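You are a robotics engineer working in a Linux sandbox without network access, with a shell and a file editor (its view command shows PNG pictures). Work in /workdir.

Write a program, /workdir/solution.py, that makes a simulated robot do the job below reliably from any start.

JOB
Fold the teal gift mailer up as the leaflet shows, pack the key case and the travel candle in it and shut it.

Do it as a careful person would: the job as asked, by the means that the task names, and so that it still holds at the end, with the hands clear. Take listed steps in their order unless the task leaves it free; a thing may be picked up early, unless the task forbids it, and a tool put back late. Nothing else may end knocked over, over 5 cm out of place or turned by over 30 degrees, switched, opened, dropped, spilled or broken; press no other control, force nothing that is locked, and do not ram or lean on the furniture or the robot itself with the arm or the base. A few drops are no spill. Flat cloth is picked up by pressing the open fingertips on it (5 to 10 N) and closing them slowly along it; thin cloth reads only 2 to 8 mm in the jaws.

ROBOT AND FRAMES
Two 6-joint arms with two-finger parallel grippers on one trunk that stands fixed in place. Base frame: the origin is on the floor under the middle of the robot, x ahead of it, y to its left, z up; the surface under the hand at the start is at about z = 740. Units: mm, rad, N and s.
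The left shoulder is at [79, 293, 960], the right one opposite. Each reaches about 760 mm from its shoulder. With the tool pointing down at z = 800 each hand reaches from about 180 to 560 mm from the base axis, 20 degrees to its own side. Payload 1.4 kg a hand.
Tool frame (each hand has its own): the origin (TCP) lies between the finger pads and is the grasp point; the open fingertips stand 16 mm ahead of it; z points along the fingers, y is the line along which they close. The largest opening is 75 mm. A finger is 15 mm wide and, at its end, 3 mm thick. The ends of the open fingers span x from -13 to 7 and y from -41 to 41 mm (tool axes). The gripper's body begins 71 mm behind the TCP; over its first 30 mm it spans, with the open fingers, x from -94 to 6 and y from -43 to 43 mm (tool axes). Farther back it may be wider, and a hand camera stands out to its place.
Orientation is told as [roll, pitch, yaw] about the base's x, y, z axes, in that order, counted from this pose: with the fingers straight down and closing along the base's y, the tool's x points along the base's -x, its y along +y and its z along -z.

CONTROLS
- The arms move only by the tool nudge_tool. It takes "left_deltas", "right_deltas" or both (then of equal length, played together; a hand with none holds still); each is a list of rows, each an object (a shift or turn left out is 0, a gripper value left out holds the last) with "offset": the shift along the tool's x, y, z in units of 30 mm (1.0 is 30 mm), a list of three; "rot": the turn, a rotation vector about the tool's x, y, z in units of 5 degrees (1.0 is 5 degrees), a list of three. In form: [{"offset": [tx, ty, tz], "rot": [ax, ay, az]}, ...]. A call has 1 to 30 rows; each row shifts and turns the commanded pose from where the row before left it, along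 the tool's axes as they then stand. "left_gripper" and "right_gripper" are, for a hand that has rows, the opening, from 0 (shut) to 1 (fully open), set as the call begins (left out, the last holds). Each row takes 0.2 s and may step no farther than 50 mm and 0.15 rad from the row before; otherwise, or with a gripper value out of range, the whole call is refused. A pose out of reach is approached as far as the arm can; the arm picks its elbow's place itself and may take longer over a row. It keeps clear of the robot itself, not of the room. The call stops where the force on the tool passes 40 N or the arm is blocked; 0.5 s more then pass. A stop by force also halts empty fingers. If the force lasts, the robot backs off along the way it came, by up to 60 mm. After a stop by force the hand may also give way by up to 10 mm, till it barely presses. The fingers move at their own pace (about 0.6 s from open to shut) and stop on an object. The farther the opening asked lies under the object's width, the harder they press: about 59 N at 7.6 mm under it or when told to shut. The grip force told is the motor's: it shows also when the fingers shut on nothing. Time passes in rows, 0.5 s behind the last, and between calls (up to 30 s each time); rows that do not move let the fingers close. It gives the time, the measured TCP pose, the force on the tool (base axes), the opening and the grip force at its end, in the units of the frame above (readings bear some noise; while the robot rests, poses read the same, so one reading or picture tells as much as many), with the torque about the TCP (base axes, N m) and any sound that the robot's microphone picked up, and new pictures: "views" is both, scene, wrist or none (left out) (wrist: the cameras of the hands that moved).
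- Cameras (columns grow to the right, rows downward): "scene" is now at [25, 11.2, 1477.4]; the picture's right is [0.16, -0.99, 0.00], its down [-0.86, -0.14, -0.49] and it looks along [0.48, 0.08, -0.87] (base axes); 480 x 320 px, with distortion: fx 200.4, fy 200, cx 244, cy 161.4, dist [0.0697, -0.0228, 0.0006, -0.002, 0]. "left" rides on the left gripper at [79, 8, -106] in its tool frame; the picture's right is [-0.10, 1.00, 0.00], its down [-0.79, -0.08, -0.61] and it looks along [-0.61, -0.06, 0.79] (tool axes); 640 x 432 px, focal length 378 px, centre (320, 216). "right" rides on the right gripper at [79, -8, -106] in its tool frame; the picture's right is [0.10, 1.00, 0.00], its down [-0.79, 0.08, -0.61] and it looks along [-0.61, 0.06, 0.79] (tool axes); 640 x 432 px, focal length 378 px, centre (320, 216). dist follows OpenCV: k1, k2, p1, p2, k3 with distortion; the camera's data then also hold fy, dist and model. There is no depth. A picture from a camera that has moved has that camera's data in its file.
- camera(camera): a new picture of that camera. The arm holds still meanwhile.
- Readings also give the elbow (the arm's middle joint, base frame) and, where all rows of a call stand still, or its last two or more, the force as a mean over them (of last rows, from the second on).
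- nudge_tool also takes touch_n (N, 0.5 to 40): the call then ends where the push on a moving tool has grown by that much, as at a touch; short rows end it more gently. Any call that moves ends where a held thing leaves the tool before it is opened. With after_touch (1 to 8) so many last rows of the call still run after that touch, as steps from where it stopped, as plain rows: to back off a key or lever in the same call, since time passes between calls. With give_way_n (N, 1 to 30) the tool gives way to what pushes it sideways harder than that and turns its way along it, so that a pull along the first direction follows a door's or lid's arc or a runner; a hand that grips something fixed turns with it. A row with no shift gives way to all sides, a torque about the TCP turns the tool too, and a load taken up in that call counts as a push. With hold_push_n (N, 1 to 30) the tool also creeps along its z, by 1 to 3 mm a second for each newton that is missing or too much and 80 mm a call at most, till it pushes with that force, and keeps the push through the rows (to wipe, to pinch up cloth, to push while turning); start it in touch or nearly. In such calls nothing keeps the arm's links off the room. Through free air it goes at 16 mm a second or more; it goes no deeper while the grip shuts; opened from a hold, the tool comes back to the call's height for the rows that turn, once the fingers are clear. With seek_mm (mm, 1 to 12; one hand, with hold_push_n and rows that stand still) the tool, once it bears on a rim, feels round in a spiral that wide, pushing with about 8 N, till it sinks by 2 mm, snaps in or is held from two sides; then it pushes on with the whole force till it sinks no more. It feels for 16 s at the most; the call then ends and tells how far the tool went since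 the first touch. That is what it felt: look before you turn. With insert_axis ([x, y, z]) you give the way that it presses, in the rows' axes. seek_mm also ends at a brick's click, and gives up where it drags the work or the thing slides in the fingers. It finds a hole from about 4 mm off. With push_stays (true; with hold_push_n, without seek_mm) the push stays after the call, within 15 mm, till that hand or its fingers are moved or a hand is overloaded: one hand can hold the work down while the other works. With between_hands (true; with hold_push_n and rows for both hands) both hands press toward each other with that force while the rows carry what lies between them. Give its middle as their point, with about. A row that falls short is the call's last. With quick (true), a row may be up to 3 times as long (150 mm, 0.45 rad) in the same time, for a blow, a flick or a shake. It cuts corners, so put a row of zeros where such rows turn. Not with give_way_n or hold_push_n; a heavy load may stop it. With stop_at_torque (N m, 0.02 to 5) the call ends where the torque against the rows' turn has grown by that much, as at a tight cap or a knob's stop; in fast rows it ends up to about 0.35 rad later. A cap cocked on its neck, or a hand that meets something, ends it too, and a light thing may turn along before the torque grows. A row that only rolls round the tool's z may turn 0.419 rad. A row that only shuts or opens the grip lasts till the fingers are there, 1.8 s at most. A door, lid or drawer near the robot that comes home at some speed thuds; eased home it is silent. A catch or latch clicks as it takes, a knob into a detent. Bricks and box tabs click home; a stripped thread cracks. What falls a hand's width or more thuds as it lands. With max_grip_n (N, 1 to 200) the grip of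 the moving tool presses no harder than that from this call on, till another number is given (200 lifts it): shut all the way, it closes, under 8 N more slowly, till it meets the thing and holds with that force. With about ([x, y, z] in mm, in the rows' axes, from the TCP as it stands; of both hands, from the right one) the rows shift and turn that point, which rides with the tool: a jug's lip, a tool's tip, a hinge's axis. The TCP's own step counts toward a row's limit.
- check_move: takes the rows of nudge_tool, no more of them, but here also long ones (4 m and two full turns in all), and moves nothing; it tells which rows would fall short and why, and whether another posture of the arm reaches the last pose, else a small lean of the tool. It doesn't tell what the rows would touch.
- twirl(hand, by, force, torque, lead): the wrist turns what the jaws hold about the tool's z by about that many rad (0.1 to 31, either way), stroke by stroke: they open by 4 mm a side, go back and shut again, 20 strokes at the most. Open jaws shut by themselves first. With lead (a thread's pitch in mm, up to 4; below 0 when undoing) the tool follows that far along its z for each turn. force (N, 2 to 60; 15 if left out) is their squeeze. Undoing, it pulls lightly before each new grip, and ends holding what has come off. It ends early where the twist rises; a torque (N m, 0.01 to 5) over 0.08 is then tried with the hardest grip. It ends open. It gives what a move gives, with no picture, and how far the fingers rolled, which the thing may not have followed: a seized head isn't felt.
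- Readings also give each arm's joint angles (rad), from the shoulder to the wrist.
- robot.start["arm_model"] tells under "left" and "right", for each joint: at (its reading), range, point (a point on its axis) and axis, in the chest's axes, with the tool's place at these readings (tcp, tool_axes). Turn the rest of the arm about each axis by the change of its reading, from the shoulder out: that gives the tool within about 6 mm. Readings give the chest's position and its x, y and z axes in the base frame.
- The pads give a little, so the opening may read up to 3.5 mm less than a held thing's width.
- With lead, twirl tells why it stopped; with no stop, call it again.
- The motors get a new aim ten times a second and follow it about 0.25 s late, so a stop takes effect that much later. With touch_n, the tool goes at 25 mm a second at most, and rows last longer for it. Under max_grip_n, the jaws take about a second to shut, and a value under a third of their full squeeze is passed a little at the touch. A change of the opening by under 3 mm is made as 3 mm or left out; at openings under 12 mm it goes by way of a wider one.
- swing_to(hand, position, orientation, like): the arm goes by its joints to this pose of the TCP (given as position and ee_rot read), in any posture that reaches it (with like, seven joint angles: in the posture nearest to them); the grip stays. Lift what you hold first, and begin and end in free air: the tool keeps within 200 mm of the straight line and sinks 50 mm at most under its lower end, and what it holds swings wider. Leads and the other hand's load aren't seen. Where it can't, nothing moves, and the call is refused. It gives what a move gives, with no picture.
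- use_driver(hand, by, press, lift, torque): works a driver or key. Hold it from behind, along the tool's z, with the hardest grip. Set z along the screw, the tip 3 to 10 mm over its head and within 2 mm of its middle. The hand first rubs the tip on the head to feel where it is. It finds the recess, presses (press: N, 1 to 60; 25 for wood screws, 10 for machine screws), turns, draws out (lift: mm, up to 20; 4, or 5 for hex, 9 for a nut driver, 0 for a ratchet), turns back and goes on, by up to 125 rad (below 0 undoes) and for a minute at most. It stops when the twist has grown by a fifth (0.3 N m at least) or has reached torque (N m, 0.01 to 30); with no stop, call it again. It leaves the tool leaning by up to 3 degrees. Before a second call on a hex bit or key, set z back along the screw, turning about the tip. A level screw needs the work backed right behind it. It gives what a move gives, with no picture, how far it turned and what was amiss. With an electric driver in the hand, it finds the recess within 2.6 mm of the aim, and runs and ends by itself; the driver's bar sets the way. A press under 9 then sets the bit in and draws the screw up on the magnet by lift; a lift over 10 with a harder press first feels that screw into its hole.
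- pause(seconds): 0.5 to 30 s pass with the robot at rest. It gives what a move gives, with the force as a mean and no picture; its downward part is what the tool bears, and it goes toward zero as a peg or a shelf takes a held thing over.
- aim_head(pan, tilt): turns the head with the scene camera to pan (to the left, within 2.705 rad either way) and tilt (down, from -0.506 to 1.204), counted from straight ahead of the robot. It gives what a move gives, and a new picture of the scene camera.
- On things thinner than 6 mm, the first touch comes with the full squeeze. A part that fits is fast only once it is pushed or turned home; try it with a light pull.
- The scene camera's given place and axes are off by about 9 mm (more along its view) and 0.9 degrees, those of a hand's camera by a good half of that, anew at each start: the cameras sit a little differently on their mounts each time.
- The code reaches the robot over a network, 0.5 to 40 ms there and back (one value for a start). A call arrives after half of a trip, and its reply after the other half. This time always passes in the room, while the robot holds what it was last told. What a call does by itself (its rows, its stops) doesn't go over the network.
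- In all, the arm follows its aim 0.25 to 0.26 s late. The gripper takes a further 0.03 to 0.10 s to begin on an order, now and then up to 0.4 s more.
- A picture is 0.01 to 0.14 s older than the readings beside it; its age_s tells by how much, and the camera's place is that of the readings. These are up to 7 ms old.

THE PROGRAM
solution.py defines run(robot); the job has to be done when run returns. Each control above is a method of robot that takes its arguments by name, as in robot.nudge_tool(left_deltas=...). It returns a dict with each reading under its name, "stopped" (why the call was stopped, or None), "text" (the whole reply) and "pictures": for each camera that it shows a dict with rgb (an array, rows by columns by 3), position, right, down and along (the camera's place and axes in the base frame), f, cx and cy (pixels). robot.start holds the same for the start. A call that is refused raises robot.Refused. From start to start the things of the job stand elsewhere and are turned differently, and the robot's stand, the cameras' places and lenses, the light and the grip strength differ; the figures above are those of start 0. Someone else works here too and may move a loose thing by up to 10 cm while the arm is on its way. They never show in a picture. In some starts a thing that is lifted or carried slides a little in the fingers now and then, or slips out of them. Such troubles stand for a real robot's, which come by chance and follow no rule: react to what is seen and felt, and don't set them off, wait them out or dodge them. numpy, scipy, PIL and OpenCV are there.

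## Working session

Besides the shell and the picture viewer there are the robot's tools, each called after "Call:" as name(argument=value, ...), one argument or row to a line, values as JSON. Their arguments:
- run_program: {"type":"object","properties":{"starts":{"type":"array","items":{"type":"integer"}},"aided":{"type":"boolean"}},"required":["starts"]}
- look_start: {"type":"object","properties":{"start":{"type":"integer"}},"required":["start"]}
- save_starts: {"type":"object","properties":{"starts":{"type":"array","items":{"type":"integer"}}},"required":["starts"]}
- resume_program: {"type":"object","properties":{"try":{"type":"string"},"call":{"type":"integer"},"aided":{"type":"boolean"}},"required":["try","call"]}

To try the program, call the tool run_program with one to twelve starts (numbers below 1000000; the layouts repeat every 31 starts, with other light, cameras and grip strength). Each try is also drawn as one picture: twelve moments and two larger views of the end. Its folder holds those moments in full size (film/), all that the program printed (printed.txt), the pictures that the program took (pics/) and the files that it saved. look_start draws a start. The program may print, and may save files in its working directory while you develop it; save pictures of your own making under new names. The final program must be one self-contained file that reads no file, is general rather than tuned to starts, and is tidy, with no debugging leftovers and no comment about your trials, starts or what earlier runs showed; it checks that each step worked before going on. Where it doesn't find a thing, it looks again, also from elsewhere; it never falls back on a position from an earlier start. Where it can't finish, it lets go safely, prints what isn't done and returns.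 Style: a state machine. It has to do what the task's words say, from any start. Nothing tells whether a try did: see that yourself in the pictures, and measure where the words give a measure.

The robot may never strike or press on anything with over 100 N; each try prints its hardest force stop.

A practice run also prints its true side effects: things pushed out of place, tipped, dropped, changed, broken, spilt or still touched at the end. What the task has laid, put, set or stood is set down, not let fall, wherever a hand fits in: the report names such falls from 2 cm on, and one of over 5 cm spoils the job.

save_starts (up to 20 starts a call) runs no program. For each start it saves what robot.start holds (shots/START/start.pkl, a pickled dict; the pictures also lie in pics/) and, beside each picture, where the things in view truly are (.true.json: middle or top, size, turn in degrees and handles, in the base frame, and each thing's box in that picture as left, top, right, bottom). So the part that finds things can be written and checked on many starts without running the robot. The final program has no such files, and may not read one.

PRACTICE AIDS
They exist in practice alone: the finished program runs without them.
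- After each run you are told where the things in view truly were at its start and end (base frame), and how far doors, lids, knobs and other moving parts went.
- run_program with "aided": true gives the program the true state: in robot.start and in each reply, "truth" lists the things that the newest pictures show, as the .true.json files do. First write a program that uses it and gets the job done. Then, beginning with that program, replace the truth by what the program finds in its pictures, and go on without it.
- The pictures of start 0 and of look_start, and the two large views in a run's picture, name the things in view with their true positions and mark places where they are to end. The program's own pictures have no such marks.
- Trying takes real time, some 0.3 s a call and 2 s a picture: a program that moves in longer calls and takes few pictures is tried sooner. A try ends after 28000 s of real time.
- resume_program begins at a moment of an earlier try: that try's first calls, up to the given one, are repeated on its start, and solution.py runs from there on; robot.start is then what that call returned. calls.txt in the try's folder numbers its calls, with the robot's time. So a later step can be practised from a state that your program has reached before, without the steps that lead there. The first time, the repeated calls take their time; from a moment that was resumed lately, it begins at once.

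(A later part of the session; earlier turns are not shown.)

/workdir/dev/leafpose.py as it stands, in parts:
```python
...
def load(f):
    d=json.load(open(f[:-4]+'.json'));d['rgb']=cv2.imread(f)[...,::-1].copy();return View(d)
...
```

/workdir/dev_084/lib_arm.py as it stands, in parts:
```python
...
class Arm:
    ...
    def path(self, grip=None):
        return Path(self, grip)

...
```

```bash
cd /workdir; sed -n 260,500p dev/lib_job.py
```

```text
                  .shift(site.axes @ (0, 15, 35)))
        self.angles['outer', -arm.side] = 37
        self.trace('let go')

    def roll_side(self, arm):
        """The inner finger stands the flap up and rolls its end over into the box, till the outer finger backs the wall."""
        site, opening = self.site(arm), 60
        inner = -opening / 2 - 2.5

        def rolling(angle):
            radius, roll = (np.interp(angle, (90, 180), ends) for ends in ((46, 38), (38, 0)))
            return site.goal(-11, *(polar(radius, angle) + (83, 61)), 0, 30, roll, (0, -opening / 2 - 1), tangent(angle, 3.5))

        self.play(arm.path(opening).over(self.on_flap(arm, 20, inner, 0, 145), 125).to(self.on_flap(arm, 24, inner), step=15))
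        self.angles['outer', -arm.side] = 90
        self.play(arm.path().to(*(self.on_flap(arm, a, inner, 1.2) for a in np.linspace(32, 90, 8)), step=16))
        self.trace('upright')
        for angles in (np.linspace(100, 135, 5), np.linspace(145, 180, 5)):
            self.play(arm.path().to(*map(rolling, angles), step=8))
            self.trace('rolled', site.tip((0, -opening / 2)))
        self.angles.update({('top', -arm.side): 90, ('inner', -arm.side): 30})
        self.play(arm.path().to(site.goal(-11, 105, 48, 0, 30, 0, (0, opening / 2), (0, 0, -3)), step=5))
        self.trace('down', site.tip((0, -opening / 2)))

    def roll_side_again(self, arm):
        """Takes a side that was rolled before, whether it stands or has sprung open, and turns its inner wall into the box."""
        site, rest = self.site(arm), min(self.angles['outer', -arm.side], 50)

        def behind(angle, opening=75, roll=32.0, push=0.0, radius=47):
            w, z = polar(radius, angle) + polar(1.5, angle - 90) + (88.2, 1.3)
            return site.goal(-11, w, z, 0, 30, roll, (0, opening / 2), tangent(angle, push))

        self.play(arm.path(75).over(behind(rest - 20, radius=58), 125).to(behind(rest - 20))
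                  .to(*(behind(a, push=2.5) for a in np.linspace(rest, 90, 6)), step=8))
        self.trace('upright again', site.tip((0, 37.5)))
        self.play(arm.path(50).to(behind(90, 50, push=2)).wait(2))
        self.trace('narrowed', site.tip((0, 25)))
        self.play(arm.path().to(behind(90, 50, 0), turn_step=4))
        self.trace('down', site.tip((0, -25)))

    def seat_tab(self, arm):
        """Draws the inner wall against the outer one, stroking it down so that its tab drops into the slot.
        False if a stroke was stopped, which may pull the tab out again."""
        site = self.site(arm)

        def astride(opening, z, roll=0.0, clear=0.0, push=0.0):
            w = 89.5 + clear + (60 - z) * np.tan(np.radians(roll))
            return site.goal(-10, w, z, 0, 30, -roll, (0, opening / 2), (0, 0, -push))

        for opening, z, push in ((48, 38, 2), (42, 27, 2), (32, 23, 0), (17, 25, -1)):
            self.play(arm.path(opening).to(astride(opening, z, 0, 1.5, push), step=4).wait(1))
            self.trace('closing', site.tip((0, -opening / 2)), arm.width)
        clicks = self.body.clicks
        for roll, push in ((7, -1), (11, 3), (14, 6), (17, 8), (20, 8), (12, 9), (19, 10)):
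            smooth = self.attempt(self.play, arm.path().to(astride(17, 25, roll, 0, push), turn_step=1.2))
            self.trace('roll', roll, site.tip((0, -opening / 2)), arm.width)
            if self.body.clicks > clicks or not smooth:
                break
        self.angles.update({('top', -arm.side): 80, ('inner', -arm.side): 99})
        self.play(arm.path(44).to(site.goal(-10, 85, 25, 0, 30, 0)).wait(2).shift((0, 0, 60), step=24))
        self.trace('out')
        return smooth

    def release_lid(self, holder):
        self.play(holder.path(50).push(NO_PUSH), max_grip_n=200)
        self.trace('open')
        self.play(holder.path().shift(self.site(holder).axes @ (0, 130, 10)))
        self.trace('away')

    def press_side(self, arm):
        """Presses the tab home, with the flat end of the fingers on the wall top."""
        site = self.site(arm)
        self.play(arm.path(0).over(site.goal(-8, 83, 69, -90, -3, -12), 85))
        self.body.settle(arm, within=1.5)
        for force in (8, 15, 21):
            on_top = site.goal(-8, 83, 62, -90, -3, -12, push=(0, 0, -force))
            if not self.attempt(self.play, arm.path().to(on_top, step=3).wait(1)):
                break
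            self.trace('pressed', force, site.tip())
        self.play(self.lift_off(arm, 20))

    # ------------------------------------------------------------ packing

    def put_in(self, arm, item, half):
        """Carries the item low over the table to the box's side, and sets it down in its left (1) or right (-1) half."""
        site = self.site(arm)

        def held(z, w=28 * half * arm.side, push=0.0):
            return site.goal(3.5 if z < 101 else -16, w, z, 0, PACKING_LEAN, push=(0, 0, -push))

        self.play(arm.path().over(held(CARRY_HEIGHT, 190), CARRY_HEIGHT))
        self.check_hold(arm, item)
        self.confirm()
        self.play(arm.path().to(held(108, 170), held(108), held(100), step=28))
        self.body.settle(arm, within=1.5)
        self.check_hold(arm, item)
        self.trace('over box', site.tip())
        self.play(arm.path().to(held(32), step=12))
        self.body.settle(arm, within=1.5, tries=2)
        self.trace('low', site.tip())
        self.play(arm.path().to(held(9, push=0.5), step=4))
        self.trace('down', site.tip(), arm.width)
        self.check_hold(arm, item)
        if site.tip()[2] > 36:
            self.play(arm.path().to(held(100), step=12).to(held(108), held(108, 190)))
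            raise Failure('the %s does not go down into the box' % item.name)
        self.let_go(arm, item.width + 6)
        self.play(arm.path().to(held(70), step=12).to(held(108), held(108, 150)))
        self.trace('packed')

    def filled_area(self):
        """How many square mm of something pale are to be seen in the box."""
        view, (origin, axes) = self.body.look(), box_frame(self.place)
        grid = plane_grid((0, 0), 72, 2.0, 20.0)[22:-13] @ axes.T + origin
        return 4 * np.sum((view.top_view(view.hue, grid) < 0.15) & (view.top_view(view.grey, grid) > 0.25))

    # ------------------------------------------------------------ the lid

    def hold_wall(self, holder, at):
        """Pinches the finished side wall, slides the box to this place by it and presses it on the table."""
        site = self.site(holder)
        self.play(holder.path(36).over(site.goal(-30, 85, 72, 0, 55, 0), 85).to(site.goal(-15, 85, 49, 0, 55, 0), step=14))
        self.play(holder.path(0).wait(3), max_grip_n=45)
        expect(holder.width > 4, 'the side wall is not between the fingers')
        self.slide_box(holder, at, 15)
        self.trace('wall held', self.site(holder).tip(), holder.width)
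        self.confirm(30)

    def slide_box(self, holder, to, push=0.0):
        self.place = vec(*to, -90)
        self.play(holder.path().push(NO_PUSH).to(self.site(holder).goal(-15, 85, 50, 0, 55, 0), step=14).push((0, 0, -push)))

    def release_wall(self, holder):
        self.play(holder.path().push(NO_PUSH))
        self.play(holder.path(36), max_grip_n=200)
        self.play(holder.path().shift(self.site(holder).axes @ (-30, 0, 40)))

    def fold_tuck(self, arm):
        """Pinches the tuck flap from the side and turns it about its crease."""
        site = self.site(arm)

        def on_tuck(lid, tuck, out=0.0, push=0.0):
            u, z = (51.5, 60.2) + polar(99.9, 90 + lid) + polar(34, 90 + lid + tuck)
            return site.goal(u, 52 + out, z, -90, np.interp(lid + tuck, (0, 80), (72, 86)), -lid - tuck, push=(push, 0, 0))

        now = np.clip(self.angles['lid'] + self.angles['tuck'], 0, 56)
        self.play(arm.path(40).over(on_tuck(0, now, 60), 170).to(on_tuck(0, now), step=20))
        self.play(arm.path(0).wait(3), max_grip_n=45)
        self.trace('tuck held', site.tip(), arm.width)
        for part in np.array_split(np.linspace(now, 110, 16)[1:], 3):
            expect(arm.width > 1, 'the tuck flap is not between the fingers')
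            turning = [on_tuck(-a / 11, a, 0, a / 85 + crease_moment(a, 144) / 100) for a in part]
            self.play(arm.path().to(*turning, turn_step=7.5))
            self.trace('tuck over', site.tip(), arm.width)
        self.body.pause(4)
        self.angles.update(lid=0, tuck=56)
        self.play(arm.path().to(*(on_tuck(-10 * (1 - t), 110 - 54 * t) for t in np.linspace(0, 1, 9))))
        self.play(arm.path(24), max_grip_n=200)
        self.play(arm.path().to(on_tuck(0, 56, 80)))
        self.trace('free')

    def fold_wing(self, arm):
        """Sweeps a wing flat against the lid, first with the flat of the fingers on its edge, then with their tips."""
        site, wing, rest = self.site(arm), ('wing', -arm.side), self.angles['lid']
        # wing, how far the lid gives, fingertips' place on the wing (out, up, off), yaw, lean, roll
        stages = np.array(((-25, 0, 28, 148, 10, -85, 58, 0), (0, 0, 28, 148, 10, -75, 58, 0), (25, 9, 28, 148, 10, -50, 58, 0),
                           (55, 8, 30, 150, 9, -22, 58, 0), (90, 2, 36, 156, 4, -15, 58, 8), (130, -5, 36, 156, 4, -12, 60, 25),
                           (WING_OVER, -9, 36, 156, 4, -10, 62, 32)), float)

        def on_wing(angle, push=0.0):
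            lid, out, up, off, *turned = (np.interp(angle, stages[:, 0], column) for column in stages[:, 1:].T)
            point, inward = self.on_panel(site, wing, 76.9 + out, up, off, {wing: angle, 'lid': rest + lid})
            return site.goal(*point, *turned, push=push * inward)

        start = on_wing(-25)
        self.play(arm.path(0).over((start[0] + site.axes @ (0, 50, 10), *start[1:]), 120).to(start, step=25))
        for angles in np.array_split(np.linspace(-12, WING_OVER, 20), 5):
            self.play(arm.path().to(*(on_wing(a, crease_moment(a, 90) / 42) for a in angles), step=9))
            self.angles[wing] = angles[-1]
        self.body.pause(2)
        self.angles[wing] = 93
        self.play(arm.path().to(*map(on_wing, np.linspace(WING_OVER - 14, 75, 7)), step=12).shift(site.axes @ (-30, 40, 20)))
        self.trace('free')

    def lid_goal(self, arm, point, across, roll, push=(0, 0)):
        """The goal with one fingertip at this (u, z) and the other one beside it, from the box's back to its front."""
        lean = np.interp(roll, (-60, -25), (44, 55))
        return self.site(arm).goal(point[0], 10, point[1], -90, lean, roll, (6.5, across), (push[0], 0, push[1]))

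    def tuck_in(self, arm):
        """One finger presses the tuck flap down. Both fingers then take lid and flap between them and draw the flap in
        behind the front wall, while the other hand backs the box."""
        holder = self.other(arm)
        hold = self.site(holder)

        def backing(lid):
            u, w = np.interp(lid, (24, 34), (61, 53.3)), np.interp(lid, (8, 34), (115, 18))
            return hold.goal(u, w, 38, -35, 14, 50, (6.5, 0))

        lid, tuck = self.angles['lid'], self.angles['tuck']
        over_tuck = self.lid_goal(arm, lid_faces(lid, tuck)[1] + polar(19, 45 + lid + tuck), -27, 18 - lid)
        beside = hold.goal(30, 180, 70, -15, 14, 35)
        self.play(arm.path(54).over(over_tuck, 205),
                  holder.path(0).over(beside, 70).to(backing(0), backing(min(lid, 24)), backing(lid)))
        self.body.settle(arm)
        self.trace('over tuck', self.site(arm).tip((6.5, -27)))
        for give, tuck, roll, push in ((0, tuck, 18, 0), (3, max(tuck, 75), 18, 1), (5, 92, 13, 2.5), (6, 108, 8, 3.5)):
            on_tuck = self.lid_goal(arm, lid_faces(lid + give, tuck)[1], -27, roll - lid, polar(push, lid - 90))
            self.play(arm.path().to(on_tuck, step=5))
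            self.angles.update(lid=lid + give, tuck=tuck)
            self.trace('down', lid + give, tuck, self.site(arm).tip((6.5, -27)), lid_faces(lid + give, tuck)[1])
        for lid in np.linspace(min(lid + 8, 56), 68, 7):
            a, b = lid_faces(lid, 123)
            roll, push = max(-60, np.degrees(np.arctan2(b[1] - a[1], a[0] - b[0]))), polar(3.5, lid - 90) - polar(1.8, lid)
            self.play(arm.path(BEAK).to(self.lid_goal(arm, a, BEAK / 2, roll, push), step=5, turn_step=4),
                      holder.path().to(backing(lid)))
            self.angles.update(lid=lid, tuck=123)
            self.trace('beak', lid, self.site(arm).tip((6.5, BEAK / 2)), a, arm.width, hold.tip((6.5, 0)))
        self.play(arm.path().to(self.lid_goal(arm, lid_faces(71, 0)[0], BEAK / 2, -20, (0, -3.5)), turn_step=5))
        self.angles.update(lid=70, tuck=103)
        self.trace('tuck let go', self.site(arm).tip((6.5, BEAK / 2)))
        self.play(holder.path().to(backing(24), backing(0), beside))

    def press_lid(self, arm):
        """Presses the lid home and keeps it there while its crease sets."""
        def on_lid(lid, push):
            return self.lid_goal(arm, lid_faces(lid, 0)[0], BEAK / 2, np.interp(lid, (70, 85), (-20, 10)), (0, -push))

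        if not arm.goal[2].any():
            self.play(arm.path(BEAK).over(on_lid(self.angles['lid'] - 10, 0), 120))
        closing = [on_lid(lid, 3.5) for lid in np.linspace(self.angles['lid'], 90, 4)[1:]]
        self.play(arm.path().to(*closing, on_lid(90, 8), step=4))
        self.angles.update(lid=90, tuck=89)
        self.trace('shut', self.site(arm).tip((6.5, BEAK / 2)))
        self.body.pause(10)
        self.trace('pressed', self.site(arm).tip((6.5, BEAK / 2)))
        self.play(self.lift_off(arm, 30))
```

```bash
cd /workdir; cat dev/dry.py dev/extra.py dev/sweep.py dev/leafpose.py dev/leaf.py; cat /tmp/l6.py
```

```text
# offline dry run: perfect arms, prints reach margins and clearances for each play()
import sys,pickle
src=''.join(open('/workdir/dev/'+f).read() for f in ('lib_geom.py','lib_see.py','lib_fit.py','lib_arm.py','lib_open.py','lib_job.py','lib_run.py','extra.py') if __import__('os').path.exists('/workdir/dev/'+f))
exec(src)
from scipy.spatial import ConvexHull
np.set_printoptions(precision=1,suppress=True,linewidth=170)
def short(c): return c[:2] if isinstance(c, str) else ''.join(w[0] for w in c[0].split()) + 'LR'[c[1] > 0]
PTS={}
for n,(pa,at,ax,ol) in PANELS.items():
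    g=np.stack(np.meshgrid(np.arange(ol[:,0].min(),ol[:,0].max(),6),np.arange(ol[:,1].min(),ol[:,1].max(),6)),-1).reshape(-1,2)
    g=[p for p in g if cv2.pointPolygonTest(ol.astype('f4'),tuple(map(float,p)),False)>0]
    for a,b in zip(ol,np.roll(ol,-1,0)): g+=list(np.linspace(a,b,int(np.linalg.norm(b-a)/2.5)+2))
    PTS[n]=np.c_[np.array(g),np.full(len(g),1.3)]
HC={}
def hulls(w):
    w=round(w)
    if w not in HC:
        H=hand_hulls(w);pts=[]
        for h in H:
            c=ConvexHull(h)
            for s in c.simplices:
                for a,b in((0,1),(1,2),(0,2)):pts+=list(np.linspace(h[s[a]],h[s[b]],6))
        HC[w]=[ConvexHull(h).equations for h in H],np.unique(np.round(pts),axis=0)
    return HC[w]
PART=['tip','fing','tip','fing','rail','body','wrist','cam']
def gap(goal,w,pts):
    l=(pts-goal[0])@goal[1];d=[(l@e[:,:3].T+e[:,3]).max(1).min() for e in hulls(w)[0]];k=int(np.argmin(d));return d[k],PART[k]
def world_pts(place,angles):
    o,A=box_frame(place);return {n:(PTS[n]@R.T+t)@A.T+o for n,(R,t) in panel_frames(angles).items()}
class Fake:
    class Refused(Exception):pass
    def __init__(s):
        s.start=pickle.load(open('/workdir/shots/3/start.pkl','rb'))
class Dry(Machine):
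    verbose=True
    def __init__(s,place,**angles):
        Machine.__init__(s,Fake());s.place=vec(*place);s.play=s.body.play=s.fake_play;s.body.settle=lambda*a,**k:None;s.t=0;s.body.pause=s.fake_pause;s.body.look=lambda*a:None
        for a in s.arms:a.goal=Site(a).goal(330,300,140);a.q=a.joints_for(a.goal)
    def fake_pause(s,t):s.t+=t
    def trace(s,label,*m):
        if s.verbose:print('--',label,round(s.t))
    def look_over(s,*a,**k):pass
    def confirm(s,*a,**k):pass
    def fake_play(s,*paths,**o):
        n=max(1,*(len(p.goals) for p in paths));s.t+=0.2*n+0.5*np.ceil(n/30);W=world_pts(s.place,s.angles);out=[]
        for p in paths:
            p.wait(n-len(p.goals))
            if p.grip is not None:p.arm.width=max(p.grip,4.5*('max_grip_n' in o))
        G={a:[a.goal]*n for a in s.arms};G.update({p.arm:p.goals for p in paths})
        for p in paths:
            a=p.arm;Q=np.array([a.joints_for(g) for g in p.goals]);m=np.minimum(Q-JOINT_LOW,JOINT_HIGH-Q);k,j=np.unravel_index(m.argmin(),m.shape)
            t=f'{a.name[0].upper()}'
            if m.min()<0.15:t+=f' JOINT{j+1} {m.min():.2f}@{k}'
            C=[arm_chain(a.name,q+a.jacobian(q)@g[2]/JOINT_STIFFNESS)[-1] for q,g in zip(Q,p.goals)]
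            for nm,at,top in (('WRISTX',(-44,0,-166.3),975),('CAMX',(79,0,-106),900)):
                wx=min([999]+[x[0] for x in (c[0]+c[1]@at for c in C) if x[2]<top])
                if wx<220:t+=f' {nm} {wx:.0f}'
            low=min(((hulls(a.width)[1][hulls(a.width)[1][:,2]<-20]@g[1].T+g[0])[:,2].min()-TABLE) for g in p.goals)
            if low<22:t+=f' low {low:.0f}'
            for name,pts in W.items():
                if np.ptp(pts[:,2])<3 and pts[:,2].max()<TABLE+4:continue
                d=[gap(g,a.width,pts) for g in p.goals];k=int(np.argmin([x[0] for x in d]))
                if d[k][0]<9:t+=f' {short(name)}:{d[k][1]} {d[k][0]-1.3:.0f}@{k}'
            out.append(t)
        d=[min(gap(l,s.left.width,hulls(s.right.width)[1]@r[1].T+r[0])[0],gap(r,s.right.width,hulls(s.left.width)[1]@l[1].T+l[0])[0]) for l,r in zip(G[s.left],G[s.right])]
        wr=min(np.linalg.norm((l[0]-44*l[1][:,0]-166.3*l[1][:,2])-(r[0]-44*r[1][:,0]-166.3*r[1][:,2])) for l,r in zip(G[s.left],G[s.right]))
        if min(d)<70 or wr<170:out.append(f'HANDS {min(d):.0f}@{np.argmin(d)} wr {wr:.0f}')
        for p in paths:p.arm.goal=p.end;p.arm.q=p.arm.q_goal=p.arm.joints_for(p.end)
        if s.verbose:print(f'   n={n}',' | '.join(out))

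SHOTS=[]
def draw(j,goals=None,label='',views=((0,15),(90,8),(0,89)),size=330,sc=0.72):
    """orthographic pictures (azimuth from the robot's side, elevation) of box and hands"""
    o,A=box_frame(j.place);polys=[]
    for n,(R,t) in panel_frames(j.angles).items():
        P=(np.c_[PANELS[n][3],np.full(len(PANELS[n][3]),1.3)]@R.T+t)@A.T+o;polys.append((P,(120,110,20),True))
    for a,col in ((j.left,(60,60,220)),(j.right,(60,160,60))):
        g=(goals or {}).get(a,a.goal)
        for h in hand_hulls(a.width):polys.append((h@g[1].T+g[0],col,False))
    ims=[]
    for az,el in views:
        V=rot_z(az)@rot_y(el);im=np.full((size,size,3),255,'uint8');c=o+(0,0,90)
        for P,col,fill in polys:
            q=(P-c)@V;uv=np.round((np.c_[-q[:,1],-q[:,2]]*sc+size/2)*4).astype('i4')
            if not fill:uv=cv2.convexHull(uv)
            ov=im.copy();cv2.fillPoly(ov,[uv],col,shift=2);im=cv2.addWeighted(ov,0.13,im,0.87,0);cv2.polylines(im,[uv],True,col,1,cv2.LINE_AA,2)
        ims.append(im)
    im=np.vstack(ims);cv2.putText(im,label,(3,14),0,0.5,(0,0,0),1);SHOTS.append(im)
def save_shots():cv2.imwrite('/workdir/v/a.png',np.hstack(SHOTS))
def reach_margin(hand, p, R):
    q = arm_ik(hand, p, R)
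    return float(np.minimum(q - JOINT_LOW, JOINT_HIGH - q).min())


def hand_hulls(width):
    """Convex parts of the hand in its tool frame: two pieces a finger, body, wrist and camera."""
    def layer(x0, x1, thick, z):
        return [(x, y, z) for x in (x0, x1) for y in (0, thick)]

    tip, knee, root = layer(-6.7, 6.5, 2.5, TIP), layer(-30, 8.7, 6.1, -15), layer(-80, 9, 21, -49)
    parts = [(np.array(piece) + (0, width / 2, 0)) * (1, s, 1) for s in (1, -1) for piece in (tip + knee, knee + root)]
    half = max(43.0, width / 2 + 22)
    for xs, ys, zs in (((-94, 9), (-half, half), (-49, -62)), ((-94, 6), (-43, 43), (-62, -101)),
                       ((-76, -12), (-32, 32), (-101, -200)), ((62, 100), (-24, 24), (-98, -135))):
        parts.append(np.array([(x, y, z) for x in xs for y in ys for z in zs], float))
    return parts


# dry run of the states from front_wall on: points swept by hands and mailer, per state; clearance to the leaflet
exec(open('/workdir/dev/dry.py').read())
def leaf_gap(pts,x,depth=215):
    l=(pts-vec(x[0],x[1],TABLE))@rot_z(x[2]);a=np.radians(31)
    d=np.stack([np.maximum(l[:,2]*np.sin(a)-l[:,0]*np.cos(a),np.maximum(l[:,0]-depth,l[:,2]-265)),np.maximum(-l[:,1],l[:,1]-414)],1)
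    return np.where((d>0).all(1),np.linalg.norm(d,axis=1),d.max(1))
class Sweep(Dry):
    verbose=False
    def __init__(s,place):
        Dry.__init__(s,place);s.swept={};s.state=None;s.worst={};s.fit_box=lambda*a:True;s.body.allows=lambda*a,**k:True;s.last=vec(*place)
    def add(s,key,p): s.swept.setdefault((s.state,key),[]).append(p[(p[:,0]>430)&(p[:,1]>-130)])
    def fake_play(s,*paths,**o):
        for p in paths:
            a=p.arm;p.wait(max(0,1-len(p.goals)))
            if p.grip is not None:a.width=max(p.grip,4.5*('max_grip_n' in o))
            Q=np.array([a.joints_for(g) for g in p.goals]);m=np.minimum(Q-JOINT_LOW,JOINT_HIGH-Q).min()
            C=[arm_chain(a.name,q+a.jacobian(q)@g[2]/JOINT_STIFFNESS)[-1] for q,g in zip(Q,p.goals)]
            body=min(min([999]+[x[0] for x in (c[0]+c[1]@at for c in C) if x[2]<top]) for at,top in (((-44,0,-166.3),975),((79,0,-106),900)))
            w=s.worst.setdefault((s.state,a.name[0]),[9,999]);w[0]=min(w[0],m);w[1]=min(w[1],body)
            for g in p.goals[::2]+p.goals[-1:]:s.add(a.name[0],hulls(a.width)[1][::2]@g[1].T+g[0])
            a.goal=p.end;a.q=a.q_goal=Q[-1]
        s.add('box',np.concatenate([v[::5] for v in world_pts(s.place,s.angles).values()]))
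    def go(s,*states):
        for st in states:
            s.state=st;s.body.clicks+=1
            if st.endswith('_wall') and st[:4] in('left','righ'):s.clicks_before=-1;s.press_side=lambda a,f=Machine.press_side:(setattr(s.body,'clicks',s.body.clicks+1),f(s,a))
            getattr(s,st)()
        s.swept={k:np.concatenate(v) for k,v in s.swept.items()};return s
    def gaps(s,x,below=20): return {k:g for k,p in s.swept.items() if len(p) for g in [leaf_gap(p,x).min()] if g<below}
ALL=[k for k in list(STATES)[list(STATES).index('front_wall'):] if k in ('front_wall','back_wall','turn_round','left_ears','right_ears','right_wall','left_wall','left_wing','right_wing','tuck_flap','shut')]
# pose of the leaflet in scene pictures (dev only)
import glob,json,os,sys
exec(open('/workdir/dev/dry.py').read())
def load(f):
    d=json.load(open(f[:-4]+'.json'));d['rgb']=cv2.imread(f)[...,::-1].copy();return View(d)
def scenes(d): return sorted(glob.glob(f'/workdir/runs/{d}/pics/*scene.png'),key=lambda f:int(os.path.basename(f).split('_')[0]))
def board(x,W,H,tilt,s,t):
    "x=(right bottom corner x,y, yaw); s from the right edge to the left, t up the board"
    R=rot_z(x[2]);return vec(x[0],x[1],TABLE)+np.multiply.outer(s*W,R[:,1])+np.multiply.outer(t*H,R@vec(np.sin(np.radians(tilt)),0,np.cos(np.radians(tilt))))
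v0=load('/workdir/runs/084_start101/pics/062_scene.png')
C=np.array([(124.9,66.6),(230.6,75.1),(228.9,144.9),(143.1,140.3)])
f=least_squares(lambda x:(v0.project(board(x[:3],*x[3:],vec(1,0,0,1),vec(1,1,0,0)))-C).ravel(),vec(550,100,0,400,280,10))
DIM=f.x[3:]
S,T=np.meshgrid(np.linspace(1,0,100),np.linspace(1,0,70))
def rect(v,x): return v.top_view(v.red,board(x,*DIM,S,T))
TPL=rect(v0,f.x[:3])
def ncc(a,b):
    m=np.isfinite(a)&np.isfinite(b)&(a>0.0)
    return np.corrcoef(a[m],b[m])[0,1] if m.sum()>2000 else -1
def pose(v,guess=None):
    from scipy.optimize import minimize
    TB=cv2.GaussianBlur(TPL,(0,0),3)
    if guess is None:
        guess=max(((x,y,a) for x in range(520,961,30) for y in range(-40,421,20) for a in (-10,5,20)),key=lambda x:ncc(cv2.GaussianBlur(rect(v,x),(0,0),3),TB))
    x=vec(*guess)
    for sg in (3,1):
        TB=cv2.GaussianBlur(TPL,(0,0),sg)
        r=minimize(lambda x:-ncc(cv2.GaussianBlur(rect(v,x),(0,0),sg),TB),x,method='Nelder-Mead',options=dict(initial_simplex=x+np.r_[np.zeros((1,3)),np.diag([20,15,6])]));x=r.x
    return x,-r.fun
if __name__=='__main__':
    print(f.x,f.fun);out={}
    for R_ in ('076','078','083','084'):
        for d in glob.glob(f'/workdir/runs/{R_}_start*'):
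            s=int(d.split('start')[1])
            if s%31 not in out:
                v=load(scenes(os.path.basename(d))[2]);out[s%31]=(*pose(v),near_edge(v))
    pickle.dump(out,open('/workdir/dev/leaf.pkl','wb'))
    for k in sorted(out,key=lambda k:out[k][0][0]+0.6*out[k][0][1]):print(f'L{k}',out[k][0].round(),round(out[k][1],2),'edge',out[k][2],end=' | ')
# python3 dev/leaf.py RUN.. : first (red) and last (cyan) scene picture of each start laid over each other
import sys,glob,cv2,numpy as np,os,json
tiles={}
for R in sys.argv[1:]:
  for d in glob.glob(f'/workdir/runs/{R}_start*'):
    sc=sorted(glob.glob(d+'/pics/*scene.png'),key=lambda f:int(os.path.basename(f).split('_')[0]))
    a,b=[cv2.imread(f)[...,1].astype('f4') for f in (sc[2],sc[-1])];a*=190/np.percentile(a,90);b*=190/np.percentile(b,90)
    t=np.clip(np.dstack([b,b,a]),0,255).astype('u1')[15:215,60:420];t=cv2.resize(t,None,fx=0.75,fy=0.75,interpolation=cv2.INTER_AREA)
    s=int(d.split('start')[1]);cv2.putText(t,f'L{s%31} {R}/{s}',(3,145),0,0.45,(0,255,255),1);tiles[s%31,R,s]=t
T=[tiles[k] for k in sorted(tiles)]
while len(T)%6:T.append(0*T[0])
cv2.imwrite('/workdir/v/a.png',np.vstack([np.hstack(T[i:i+6]) for i in range(0,len(T),6)]))
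exec(open('/workdir/dev/sweep.py').read())
LF=pickle.load(open('/workdir/dev/leaf.pkl','rb'));cache={}
fix={8:(482,47,-9),1:(631,41,2),19:(640,45,9),4:(678,8,15),10:(709,-46,17),20:(699,0,19),30:(590,139,1)}
for k in sorted(LF):
    x=fix.get(k,LF[k][0]);x0=max(478,LF[k][2]+168)
    if x0 not in cache:cache[x0]=Sweep((x0,-30,180)).go(*ALL)
    g=cache[x0].gaps(x)
    if g:print(f'L{k}',np.round(x),*(f'{a}/{b}:{v:.0f}' for (a,b),v in g.items()))
print(*(f'{a}/{b}:{v[0]:.2f},{v[1]:.0f}' for (a,b),v in cache[478].worst.items()))
```

```bash
cd /workdir; cat dev/dbg.py dev/tidy.py dev/ends.py; ls shots | head -50; ls runs | tail -30; ls shots/8 shots/8/pics
```

```text
# ---------------------------------------------------------------- development only
import pickle, os, copy
np.set_printoptions(precision=1, suppress=True, linewidth=170)
LOG = []; PICS = []; TRUTH = {}
NAMES = {'front wall': 'front', 'back wall': 'back', 'lid': 'lid', 'tuck flap': 'tuck'}
for _w, _s in (('left', -1), ('right', 1)):
    NAMES.update({f'{_w} {a}': (b, _s) for a, b in (('outer wall', 'outer'), ('wall top', 'top'), ('inner wall', 'inner'), ('front ear', 'front ear'), ('back ear', 'back ear'), ('lid wing', 'wing'))})
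def short(c): return c[:2] if isinstance(c, str) else ''.join(w[0] for w in c[0].split()) + 'LR'[c[1] > 0]
DUMMY = {h + k: v for h in SIDE for k, v in (('_position', (330, 300 * SIDE[h], 900)), ('_ee_rot', (0, 0, 0)), ('_width', 0), ('_contact_force', (0, 0, 0)))}
class Spy:
    def __init__(s, robot):
        s.r = robot; s.start = dict(DUMMY, **robot.start); s.Refused = robot.Refused; s.n = 0; s.body = s.job = None; s.time = 0; s.eat(robot.start)
    def eat(s, r):
        s.time = r.get('time', s.time)
        for t in r.get('truth') or []: TRUTH[t['name'].replace('teal gift mailer', '').strip()] = dict(t, n=s.n)
        for l in r.get('text', '').split('\n'):
            if s.n and ('sound' in l or 'heard' in l or 'click' in l or 'thud' in l): note('   SOUND', s.n + OFFSET[0], l[:150])
    def __getattr__(s, name):
        def call(**kw):
            r = getattr(s.r, name)(**kw); s.n += 1; s.eat(r)
            e = dict(n=s.n + OFFSET[0], name=name, reply={k: v for k, v in r.items() if k != 'pictures'})
            if s.body: e['arms'] = {a.name: dict(sent=a.sent, goal=a.goal, way=a.way.copy(), lead=a.lead.copy(), err=a.err.copy(), mount=a.mount, q=a.q, width=a.width) for a in s.body.arms}
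            if s.job:
                e['job'] = copy.deepcopy({k: v for k, v in s.job.__dict__.items() if k not in ('body', 'left', 'right', 'arms', 'play', 'spy', 'series', 'items', 'only', 'mishaps') and not callable(v)})
                e['items'] = [dict(i.__dict__) for i in s.job.items]; e['body'] = dict(head_fix=s.body.head_fix, clicks=s.body.clicks)
            e['kw'] = kw; LOG.append(e)
            for c, p in (r.get('pictures') or {}).items(): PICS.append(dict(p, cam=c, log=len(LOG) - 1, n=s.n + OFFSET[0]))
            return r
        return call
def true_angles(since=-1): return {c: TRUTH[n]['now'] for n, c in NAMES.items() if n in TRUTH and TRUTH[n]['n'] > since}
def true_place(n):
    t = TRUTH['']; P = [(0, 0)]; Q = [t['centre'][:2]]
    for name, c in NAMES.items():
        if name in TRUTH and TRUTH[name]['n'] == t['n'] and PANELS[c][0] == 'floor': P.append(PANELS[c][1][:2]); Q.append(TRUTH[name]['pivot'][:2])
    P, Q = np.array(P, float), np.array(Q, float)
    return least_squares(lambda x: np.r_[(P @ rot_z(x[2])[:2, :2].T + x[:2] - Q).ravel(), x[2] - t['yaw']], vec(*t['centre'][:2], t['yaw'])).x
def dump(): pickle.dump((LOG, PICS), open('log.pkl', 'wb'))
OFFSET = [0]
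import builtins
FILE = []
def note(*a):
    FILE.append(' '.join(f'{x:.2f}' if isinstance(x, float) else str(x) for x in a)); open('trace.txt', 'w').write('\n'.join(FILE) + '\n')
class Dev(Machine):
    quiet = False; only = ()
    def __init__(s, robot):
        s.spy = Spy(robot); Machine.__init__(s, s.spy); s.spy.body = s.body; s.spy.job = s; s.bias = np.zeros(3)
    def trace(s, label, *more):
        if s.quiet: return
        a = true_angles(s.spy.n - 1); t = TRUTH.get('', {})
        if label in ('==', 'FAIL', 'attempt'): return note(label, s.spy.n + OFFSET[0], *more)
        note(f'{s.spy.n + OFFSET[0]} {s.spy.time:.0f}s', label, *more, ' '.join(f'{short(c)}={v:.0f}' for c, v in a.items() if abs(v) > 1.6 and (not s.only or short(c) in s.only)), '|', *((true_place(0), t['tilt'] or '') if t.get('n') == s.spy.n else ()),
              *(vec(*TRUTH[i.name]['centre'], TRUTH[i.name]['yaw']) for i in s.items if any(m is i.name for m in more) and i.name in TRUTH))
    def checkpoint(s, name): print('CHECKPOINT', name, 'call', s.spy.n + OFFSET[0])
    def restore(s, run, call):
        log = pickle.load(open(f'/workdir/runs/{run}/log.pkl', 'rb'))[0]; e = [e for e in log if e['n'] == call][0]; OFFSET[0] = call
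        s.__dict__.update(e.get('job', {})); s.body.__dict__.update(e.get('body', {}))
        for i, d in zip(s.items, e.get('items', ())): i.__dict__.update(d)
        for a in s.arms:
            a.__dict__.update(e['arms'][a.name]); a.q_goal = a.joints_for(a.goal)
            if 'now the measured' in str([x for x in log if x['n'] == call][0]['reply'].get('stopped')): print('RESTORED AT A STOP')
            a.update([x for x in log if x['n'] <= call and 'left_position' in x['reply']][-1]['reply'])
def run(robot):
    job = Dev(robot)
    try: experiment(job)
    except Failure as e: print('FAIL', e)
    finally: dump()
# python3 dev/tidy.py [out] : the library without its trace lines -> the final solution.py
import ast, sys, builtins
out = sys.argv[1] if len(sys.argv) > 1 else '/workdir/solution.py'
src = ''.join(open('/workdir/dev/lib_%s.py' % f).read() for f in ('geom', 'see', 'fit', 'arm', 'open', 'job', 'run'))
src = '\n'.join(l for l in src.split('\n') if not l.strip().startswith('self.trace('))
src = src.replace('''except self.mishaps as trouble:
            return False''', '''except self.mishaps:
            return False''')
src = src.rstrip('\n') + '\n\n\ndef run(robot):\n    Machine(robot).run()\n'
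assert 'trace' not in src and 'truth' not in src and 'open(' not in src
tree = ast.parse(src)
loads = {n.id for n in ast.walk(tree) if isinstance(n, ast.Name) and isinstance(n.ctx, ast.Load)}
attrs = {n.attr for n in ast.walk(tree) if isinstance(n, ast.Attribute) and isinstance(n.ctx, ast.Load)}
strings = {n.value for n in ast.walk(tree) if isinstance(n, ast.Constant) and isinstance(n.value, str)}
known = set(dir(builtins))
for n in ast.walk(tree):
    if isinstance(n, (ast.FunctionDef, ast.ClassDef)):
        known.add(n.name)
        if n.name not in loads | attrs | strings and not n.name.startswith('__') and n.name != 'run': print('unused', n.name)
    if isinstance(n, ast.Name) and isinstance(n.ctx, ast.Store): known.add(n.id)
    if isinstance(n, ast.arg): known.add(n.arg)
    if isinstance(n, ast.alias): known.add(n.asname or n.name); (n.asname or n.name) in loads or print('unused import', n.name)
    if isinstance(n, ast.ExceptHandler) and n.name: known.add(n.name)
    if isinstance(n, ast.Attribute) and isinstance(n.ctx, ast.Store) and n.attr not in attrs: print('unused attribute', n.attr)
    if isinstance(n, ast.FunctionDef):
        used = {m.id for m in ast.walk(n) if isinstance(m, ast.Name) and isinstance(m.ctx, ast.Load)}
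        made = {m.id for m in ast.walk(n) if isinstance(m, ast.Name) and isinstance(m.ctx, ast.Store)} | {a.arg for a in n.args.args}
        if made - used - {'_', 'self'}: print('unused in', n.name, made - used - {'_', 'self'})
for n in tree.body:
    if isinstance(n, ast.Assign):
        for t in ast.walk(n.targets[0]):
            if isinstance(t, ast.Name) and t.id not in loads: print('unused constant', t.id)
print('unknown names', loads - known, '| lines', src.count('\n'), '| longest', max(map(len, src.split('\n'))))
open(out, 'w').write(src)
# python3 dev/ends.py RUN : for each start the box just after packing and at the end (scene camera), and the last side view
import sys,glob,cv2,numpy as np,os
tiles=[]
for d in sorted(glob.glob(f'/workdir/runs/{sys.argv[1]}_start*'),key=lambda d:int(d.split('start')[1])):
    fs=sorted(glob.glob(d+'/pics/*.png'),key=lambda f:int(os.path.basename(f).split('_')[0]))
    sc=[f for f in fs if 'scene' in f];hand=[f for f in fs if 'right' in os.path.basename(f)]
    before=[f for f in sc if fs.index(f)<fs.index(hand[-2])][-1]
    row=[cv2.resize(cv2.imread(f)[120:240,185:305],(190,190),interpolation=cv2.INTER_CUBIC) for f in (before,sc[-1])]
    row.append(cv2.resize(cv2.imread(hand[-1])[30:330,170:470],(190,190),interpolation=cv2.INTER_AREA))
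    t=np.hstack(row);t=(255*(t/255.)**0.65).astype('u1');cv2.putText(t,d.split('start')[1],(3,14),0,0.5,(0,0,255),1);tiles.append(t)
while len(tiles)%3:tiles.append(0*tiles[0])
cv2.imwrite('/workdir/v/ends.png',np.vstack([np.hstack(tiles[i:i+3]) for i in range(0,len(tiles),3)]))
0
1
10
11
12
13
14
15
16
17
18
19
2
20
21
22
23
24
25
26
27
28
29
3
30
31
32
33
34
35
36
37
38
39
4
5
6
7
8
9
078_start4
078_start9
079_start23
080_start23
081_start23
082_start23
083_start35
083_start36
083_start37
083_start38
083_start41
083_start44
083_start46
083_start47
083_start48
083_start49
083_start54
083_start60
084_start100
084_start101
084_start102
084_start103
084_start104
084_start105
084_start106
084_start107
084_start108
084_start109
084_start110
084_start111
shots/8:
pics
start.pkl

shots/8/pics:
000_left.json
000_left.png
000_left.true.json
000_right.json
000_right.png
000_right.true.json
000_scene.json
000_scene.png
000_scene.true.json
```

```bash
cd /workdir; cat shots/8/pics/000_scene.true.json | head -c 2500; echo; cat shots/8/pics/000_left.true.json | python3 -c "
import json,sys
d=json.load(sys.stdin)
print([t['name'] for t in (d if isinstance(d,list) else d['things'])])"; python3 - <<'E'
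import pickle,numpy as np
LF=pickle.load(open('/workdir/dev/leaf.pkl','rb'))
for k in sorted(LF,key=lambda k:LF[k][0][0]+0.6*LF[k][0][1]): print(k,LF[k][0].round(),round(LF[k][1],2),LF[k][2])
E
python3 - <<'E'
import glob,cv2,numpy as np,os
def scenes(d): return sorted(glob.glob(f'/workdir/runs/{d}/pics/*scene.png'),key=lambda f:int(os.path.basename(f).split('_')[0]))
T=[]
for d in ('084_start101','076_start1','076_start19','084_start103','076_start20','083_start35'):
    T.append(cv2.imread(scenes(d)[2]))
cv2.imwrite('/workdir/v/a.png',np.vstack([np.hstack(T[:3]),np.hstack(T[3:])]))
E
```

```text
{"time_s": 0.0, "things": [{"name": "teal gift mailer", "centre": [348.0, -123.0, 741.0], "size": [176.0, 103.0, 3.0], "yaw": 126.0, "tilt": 0, "foot_top_z": [740.0, 743.0], "box": [223, 158, 268, 203]}, {"name": "key case", "centre": [248.0, 161.0, 748.0], "size": [75.0, 45.0, 17.0], "yaw": -124.0, "tilt": 0, "foot_top_z": [740.0, 757.0], "box": [167, 214, 192, 233]}, {"name": "teal gift mailer inside", "top": [345.0, -126.0, 743.0], "size": [132.0, 76.0], "yaw": 126.0}, {"name": "travel candle", "centre": [397.0, -487.0, 749.0], "size": [49.0, 49.0, 18.0], "yaw": 107.0, "tilt": 0, "foot_top_z": [740.0, 758.0], "box": [314, 142, 326, 154]}, {"name": "teal gift mailer right wall top", "centre": [260.0, -1.0, 741.0], "moves": "turns", "axis": [0.81, 0.59, 0.0], "pivot": [262.0, -4.0, 741.0], "now": -0.0, "shut_open": [90.0, 0.0], "box": [213, 200, 233, 216]}, {"name": "teal gift mailer right inner wall", "centre": [241.0, 25.0, 741.0], "handles": [[228.0, 42.0, 741.0]], "moves": "turns", "axis": [0.81, 0.59, 0.0], "pivot": [258.0, 2.0, 741.0], "now": -0.0, "shut_open": [90.0, 0.0], "box": [203, 201, 232, 228]}, {"name": "teal gift mailer right outer wall", "centre": [279.0, -28.0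, 741.0], "moves": "turns", "axis": [0.81, 0.59, 0.0], "pivot": [296.0, -52.0, 741.0], "now": -0.0, "shut_open": [90.0, 0.0], "box": [213, 188, 243, 216]}, {"name": "teal gift mailer right front ear", "centre": [349.0, 10.0, 741.0], "handles": [[336.0, 22.0, 741.0]], "moves": "turns", "axis": [0.81, 0.59, 0.0], "pivot": [364.0, -6.0, 741.0], "now": -0.0, "shut_open": [90.0, 0.0], "box": [208, 179, 224, 195]}, {"name": "teal gift mailer right back ear", "centre": [221.0, -83.0, 741.0], "handles": [[214.0, -67.0, 741.0]], "moves": "turns", "axis": [0.81, 0.59, 0.0], "pivot": [232.0, -102.0, 741.0], "now": 0.0, "shut_open": [90.0, 0.0], "box": [238, 203, 256, 219]}, {"name": "teal gift mailer left lid wing", "centre": [275.0, -297.0, 741.0], "handles": [[279.0, -320.0, 741.0]], "moves": "turns", "axis": [-0.81, -0.59, 0.0], "pivot": [264.0, -279.0, 741.0], "now": 0.0, "shut_open": [90.0, 0.0], "box": [280, 178, 301, 194]}, {"name": "teal gift mailer front wall", "centre": [413.0, -76.0, 741.0], "moves": "turns", "axis": [0.59, -0.81, 0.0], "pivot": [390.0, -93.0, 741.0], "now": 0.0, "shut_open": [90.0, 0.0], "box": [213, 153, 249, 187]}, {"name": "teal gift mailer left back ear", "centre": [346.0, -257.0, 741.0], "handles": [[359.0, -268.0, 741.0]], "moves": "turns", "axis": [-0.81, -0
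['teal gift mailer', 'key case', 'teal gift mailer inside', 'travel candle', 'teal gift mailer right wall top', 'teal gift mailer right inner wall', 'teal gift mailer right outer wall', 'teal gift mailer right front ear', 'teal gift mailer right back ear', 'teal gift mailer left lid wing', 'teal gift mailer front wall', 'teal gift mailer left back ear', 'teal gift mailer back wall', 'teal gift mailer right lid wing', 'teal gift mailer left inner wall', 'teal gift mailer left wall top']
8 [493.  48.  -9.] 0.98 196.0
4 [661.  -3.  16.] 0.99 196.0
30 [583. 135.   2.] 0.99 196.0
19 [641.  49.  10.] 0.99 196.0
10 [705. -58.  18.] 0.99 212.0
1 [646.  51.   2.] 0.98 196.0
20 [684.   4.  18.] 0.99 260.0
11 [631. 103.   6.] 0.98 260.0
2 [600. 159.   2.] 0.99 204.0
29 [656.  70.  18.] 0.96 212.0
5 [664.  86.  -1.] 0.99 252.0
27 [638. 171. -19.] 0.98 276.0
26 [687.  98.   1.] 0.99 252.0
6 [701.  88.  14.] 0.99 260.0
13 [702.  87.   6.] 0.99 212.0
21 [742.  24.  11.] 0.98 236.0
17 [642. 197.  -1.] 0.99 204.0
23 [785. -39.  15.] 0.99 308.0
0 [682. 146.  13.] 0.99 260.0
28 [752.  37.  16.] 0.97 268.0
9 [678. 184.   2.] 0.96 220.0
18 [658. 219.   2.] 0.99 196.0
22 [772.  32.   6.] 0.99 292.0
12 [733. 108.   4.] 0.99 244.0
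15 [709. 180.  -7.] 0.99 268.0
7 [711. 180.  -5.] 0.99 260.0
3 [772.  97.  -0.] 0.95 276.0
16 [733. 176.   1.] 0.95 212.0
14 [735. 177.  -7.] 0.99 316.0
24 [811. 155.  21.] 0.99 308.0
25 [805. 248.   9.] 0.89 284.0
```

View /workdir/v/a.png

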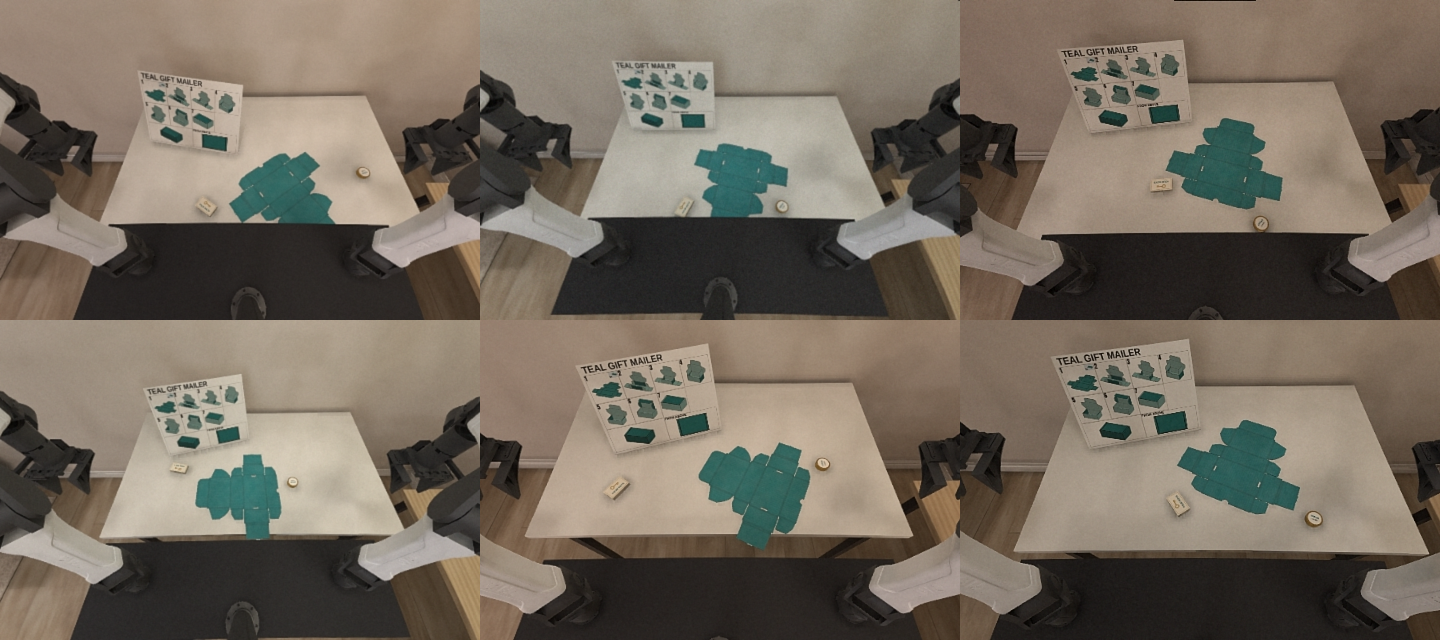

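```bash
cd /workdir/runs; for s in 109 102 103 110; do echo == $s; cat 084_start$s/printed.txt; done; ls 084_start109; ls 084_start109/pics | grep png | tr '\n' ' '; sed -n 1,12p 084_start109/calls.txt | cut -c1-200
```

```text
== 109
laying the blank straight: stopped in row 19 (left hand): the force on the tool passed its limit at 40 N (the readings are from after the stop); the commanded pose is now the measured one
raising the front wall: the front wall does not stand
raising the front wall: the front wall does not stand
raising the front wall: the front wall does not stand
packing the candle and the key case: the travel candle is no longer there
The mailer is folded, packed and shut.
== 102
rolling in the left wall: the side wall's tab is not in its slot
packing the candle and the key case: the key case is no longer there
The mailer is folded, packed and shut.
== 103
rolling in the left wall: the side wall's tab is not in its slot
The mailer is folded, packed and shut.
== 110
rolling in the right wall: the side wall's tab is not in its slot
The mailer is folded, packed and shut.
calls.txt
film
film.png
pics
printed.txt
solution.py
000_left.png 000_right.png 000_scene.png 002_scene.png 004_left.png 005_right.png 007_scene.png 009_left.png 011_left.png 014_left.png 018_right.png 020_right.png 022_right.png 025_scene.png 026_scene.png 027_scene.png 030_right.png 032_right.png 043_scene.png 044_scene.png 045_scene.png 050_scene.png 062_scene.png 067_scene.png 072_scene.png 074_left.png 076_left.png 079_left.png 081_left.png 083_left.png 087_right.png 089_right.png 092_right.png 094_right.png 096_right.png 099_scene.png 117_scene.png 125_scene.png 142_scene.png 149_scene.png 165_scene.png 172_scene.png 188_scene.png 205_scene.png 212_scene.png 214_scene.png 224_scene.png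 226_scene.png 236_scene.png 238_scene.png 249_scene.png 256_scene.png 279_scene.png 287_scene.png 289_scene.png 300_scene.png 307_scene.png 327_scene.png 337_scene.png 339_scene.png 340_scene.png 341_scene.png 344_right.png 349_right.png 351_right.png 356_scene.png 357_scene.png 358_scene.png 361_right.png 365_right.png 370_scene.png 382_scene.png 383_scene.png 384_scene.png 387_left.png 391_left.png 396_scene.png 406_scene.png 407_scene.png 411_scene.png 424_scene.png 428_scene.png 441_scene.png 445_scene.png 461_scene.png 463_right.png 485_scene.png 487_right.png 1 2.6 s nudge_tool
2 3.7 s aim_head
3 5.4 s nudge_tool
4 5.4 s camera
5 5.5 s camera
6 7.3 s nudge_tool
7 7.3 s camera
8 10.1 s nudge_tool
9 10.1 s camera
10 12.0 s nudge_tool
11 12.0 s camera
12 15.0 s nudge_tool
```

```bash
cd /workdir/runs; python3 - <<'E'
import cv2,numpy as np
T=[]
for n in (99,117,125,142,149,165,172,188):
    im=cv2.imread(f'084_start109/pics/{n:03d}_scene.png')[70:240,160:370]
    im=cv2.resize(im,None,fx=2,fy=2,interpolation=cv2.INTER_CUBIC);im=(255*(im/255.)**0.7).astype('u1');cv2.putText(im,str(n),(3,14),0,0.5,(0,0,255),1);T.append(im)
cv2.imwrite('/workdir/v/a.png',np.vstack([np.hstack(T[:4]),np.hstack(T[4:])]))
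E
sed -n 99,190p 084_start109/calls.txt | tr '\n' ';' | sed 's/nudge_tool/n/g'
```

```text
99 189.3 s n;100 191.3 s n;101 192.2 s n;102 194.1 s n;103 196.3 s n;104 198.0 s n;105 198.0 s camera;106 202.7 s n;107 203.4 s n;108 204.1 s n;109 204.8 s n;110 211.4 s n;111 213.6 s n;112 217.7 s n;113 220.9 s n;114 224.0 s n;115 227.6 s n;116 248.1 s pause;117 250.6 s n;118 253.8 s n;119 253.8 s camera;120 255.2 s n;121 257.2 s n;122 258.1 s n;123 260.0 s n;124 262.2 s n;125 263.9 s n;126 263.9 s camera;127 268.6 s n;128 269.3 s n;129 270.0 s n;130 270.8 s n;131 277.3 s n;132 279.4 s n;133 283.6 s n;134 286.8 s n;135 289.9 s n;136 293.5 s n;137 314.0 s pause;138 316.5 s n;139 319.7 s n;140 319.7 s camera;141 321.0 s n;142 323.0 s n;143 323.9 s n;144 325.8 s n;145 327.9 s n;146 329.7 s n;147 329.7 s camera;148 334.3 s n;149 335.1 s n;150 335.8 s n;151 336.5 s n;152 343.1 s n;153 345.2 s n;154 349.3 s n;155 352.5 s n;156 355.6 s n;157 359.3 s n;158 379.8 s pause;159 382.3 s n;160 385.5 s n;161 385.5 s camera;162 387.9 s n;163 391.9 s n;164 392.6 s n;165 393.3 s n;166 394.0 s n;167 400.6 s n;168 402.7 s n;169 407.7 s n;170 414.3 s n;171 415.4 s n;172 419.7 s n;173 440.2 s pause;174 443.6 s n;175 448.8 s n;176 448.8 s camera;177 454.4 s n;178 458.8 s n;179 461.0 s n;180 465.1 s n;181 467.5 s n;182 470.9 s n;183 470.9 s camera;184 473.1 s n;185 473.1 s camera;186 475.2 s n;187 480.8 s n;188 486.2 s pause;189 488.4 s n;190 493.7 s n;
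```

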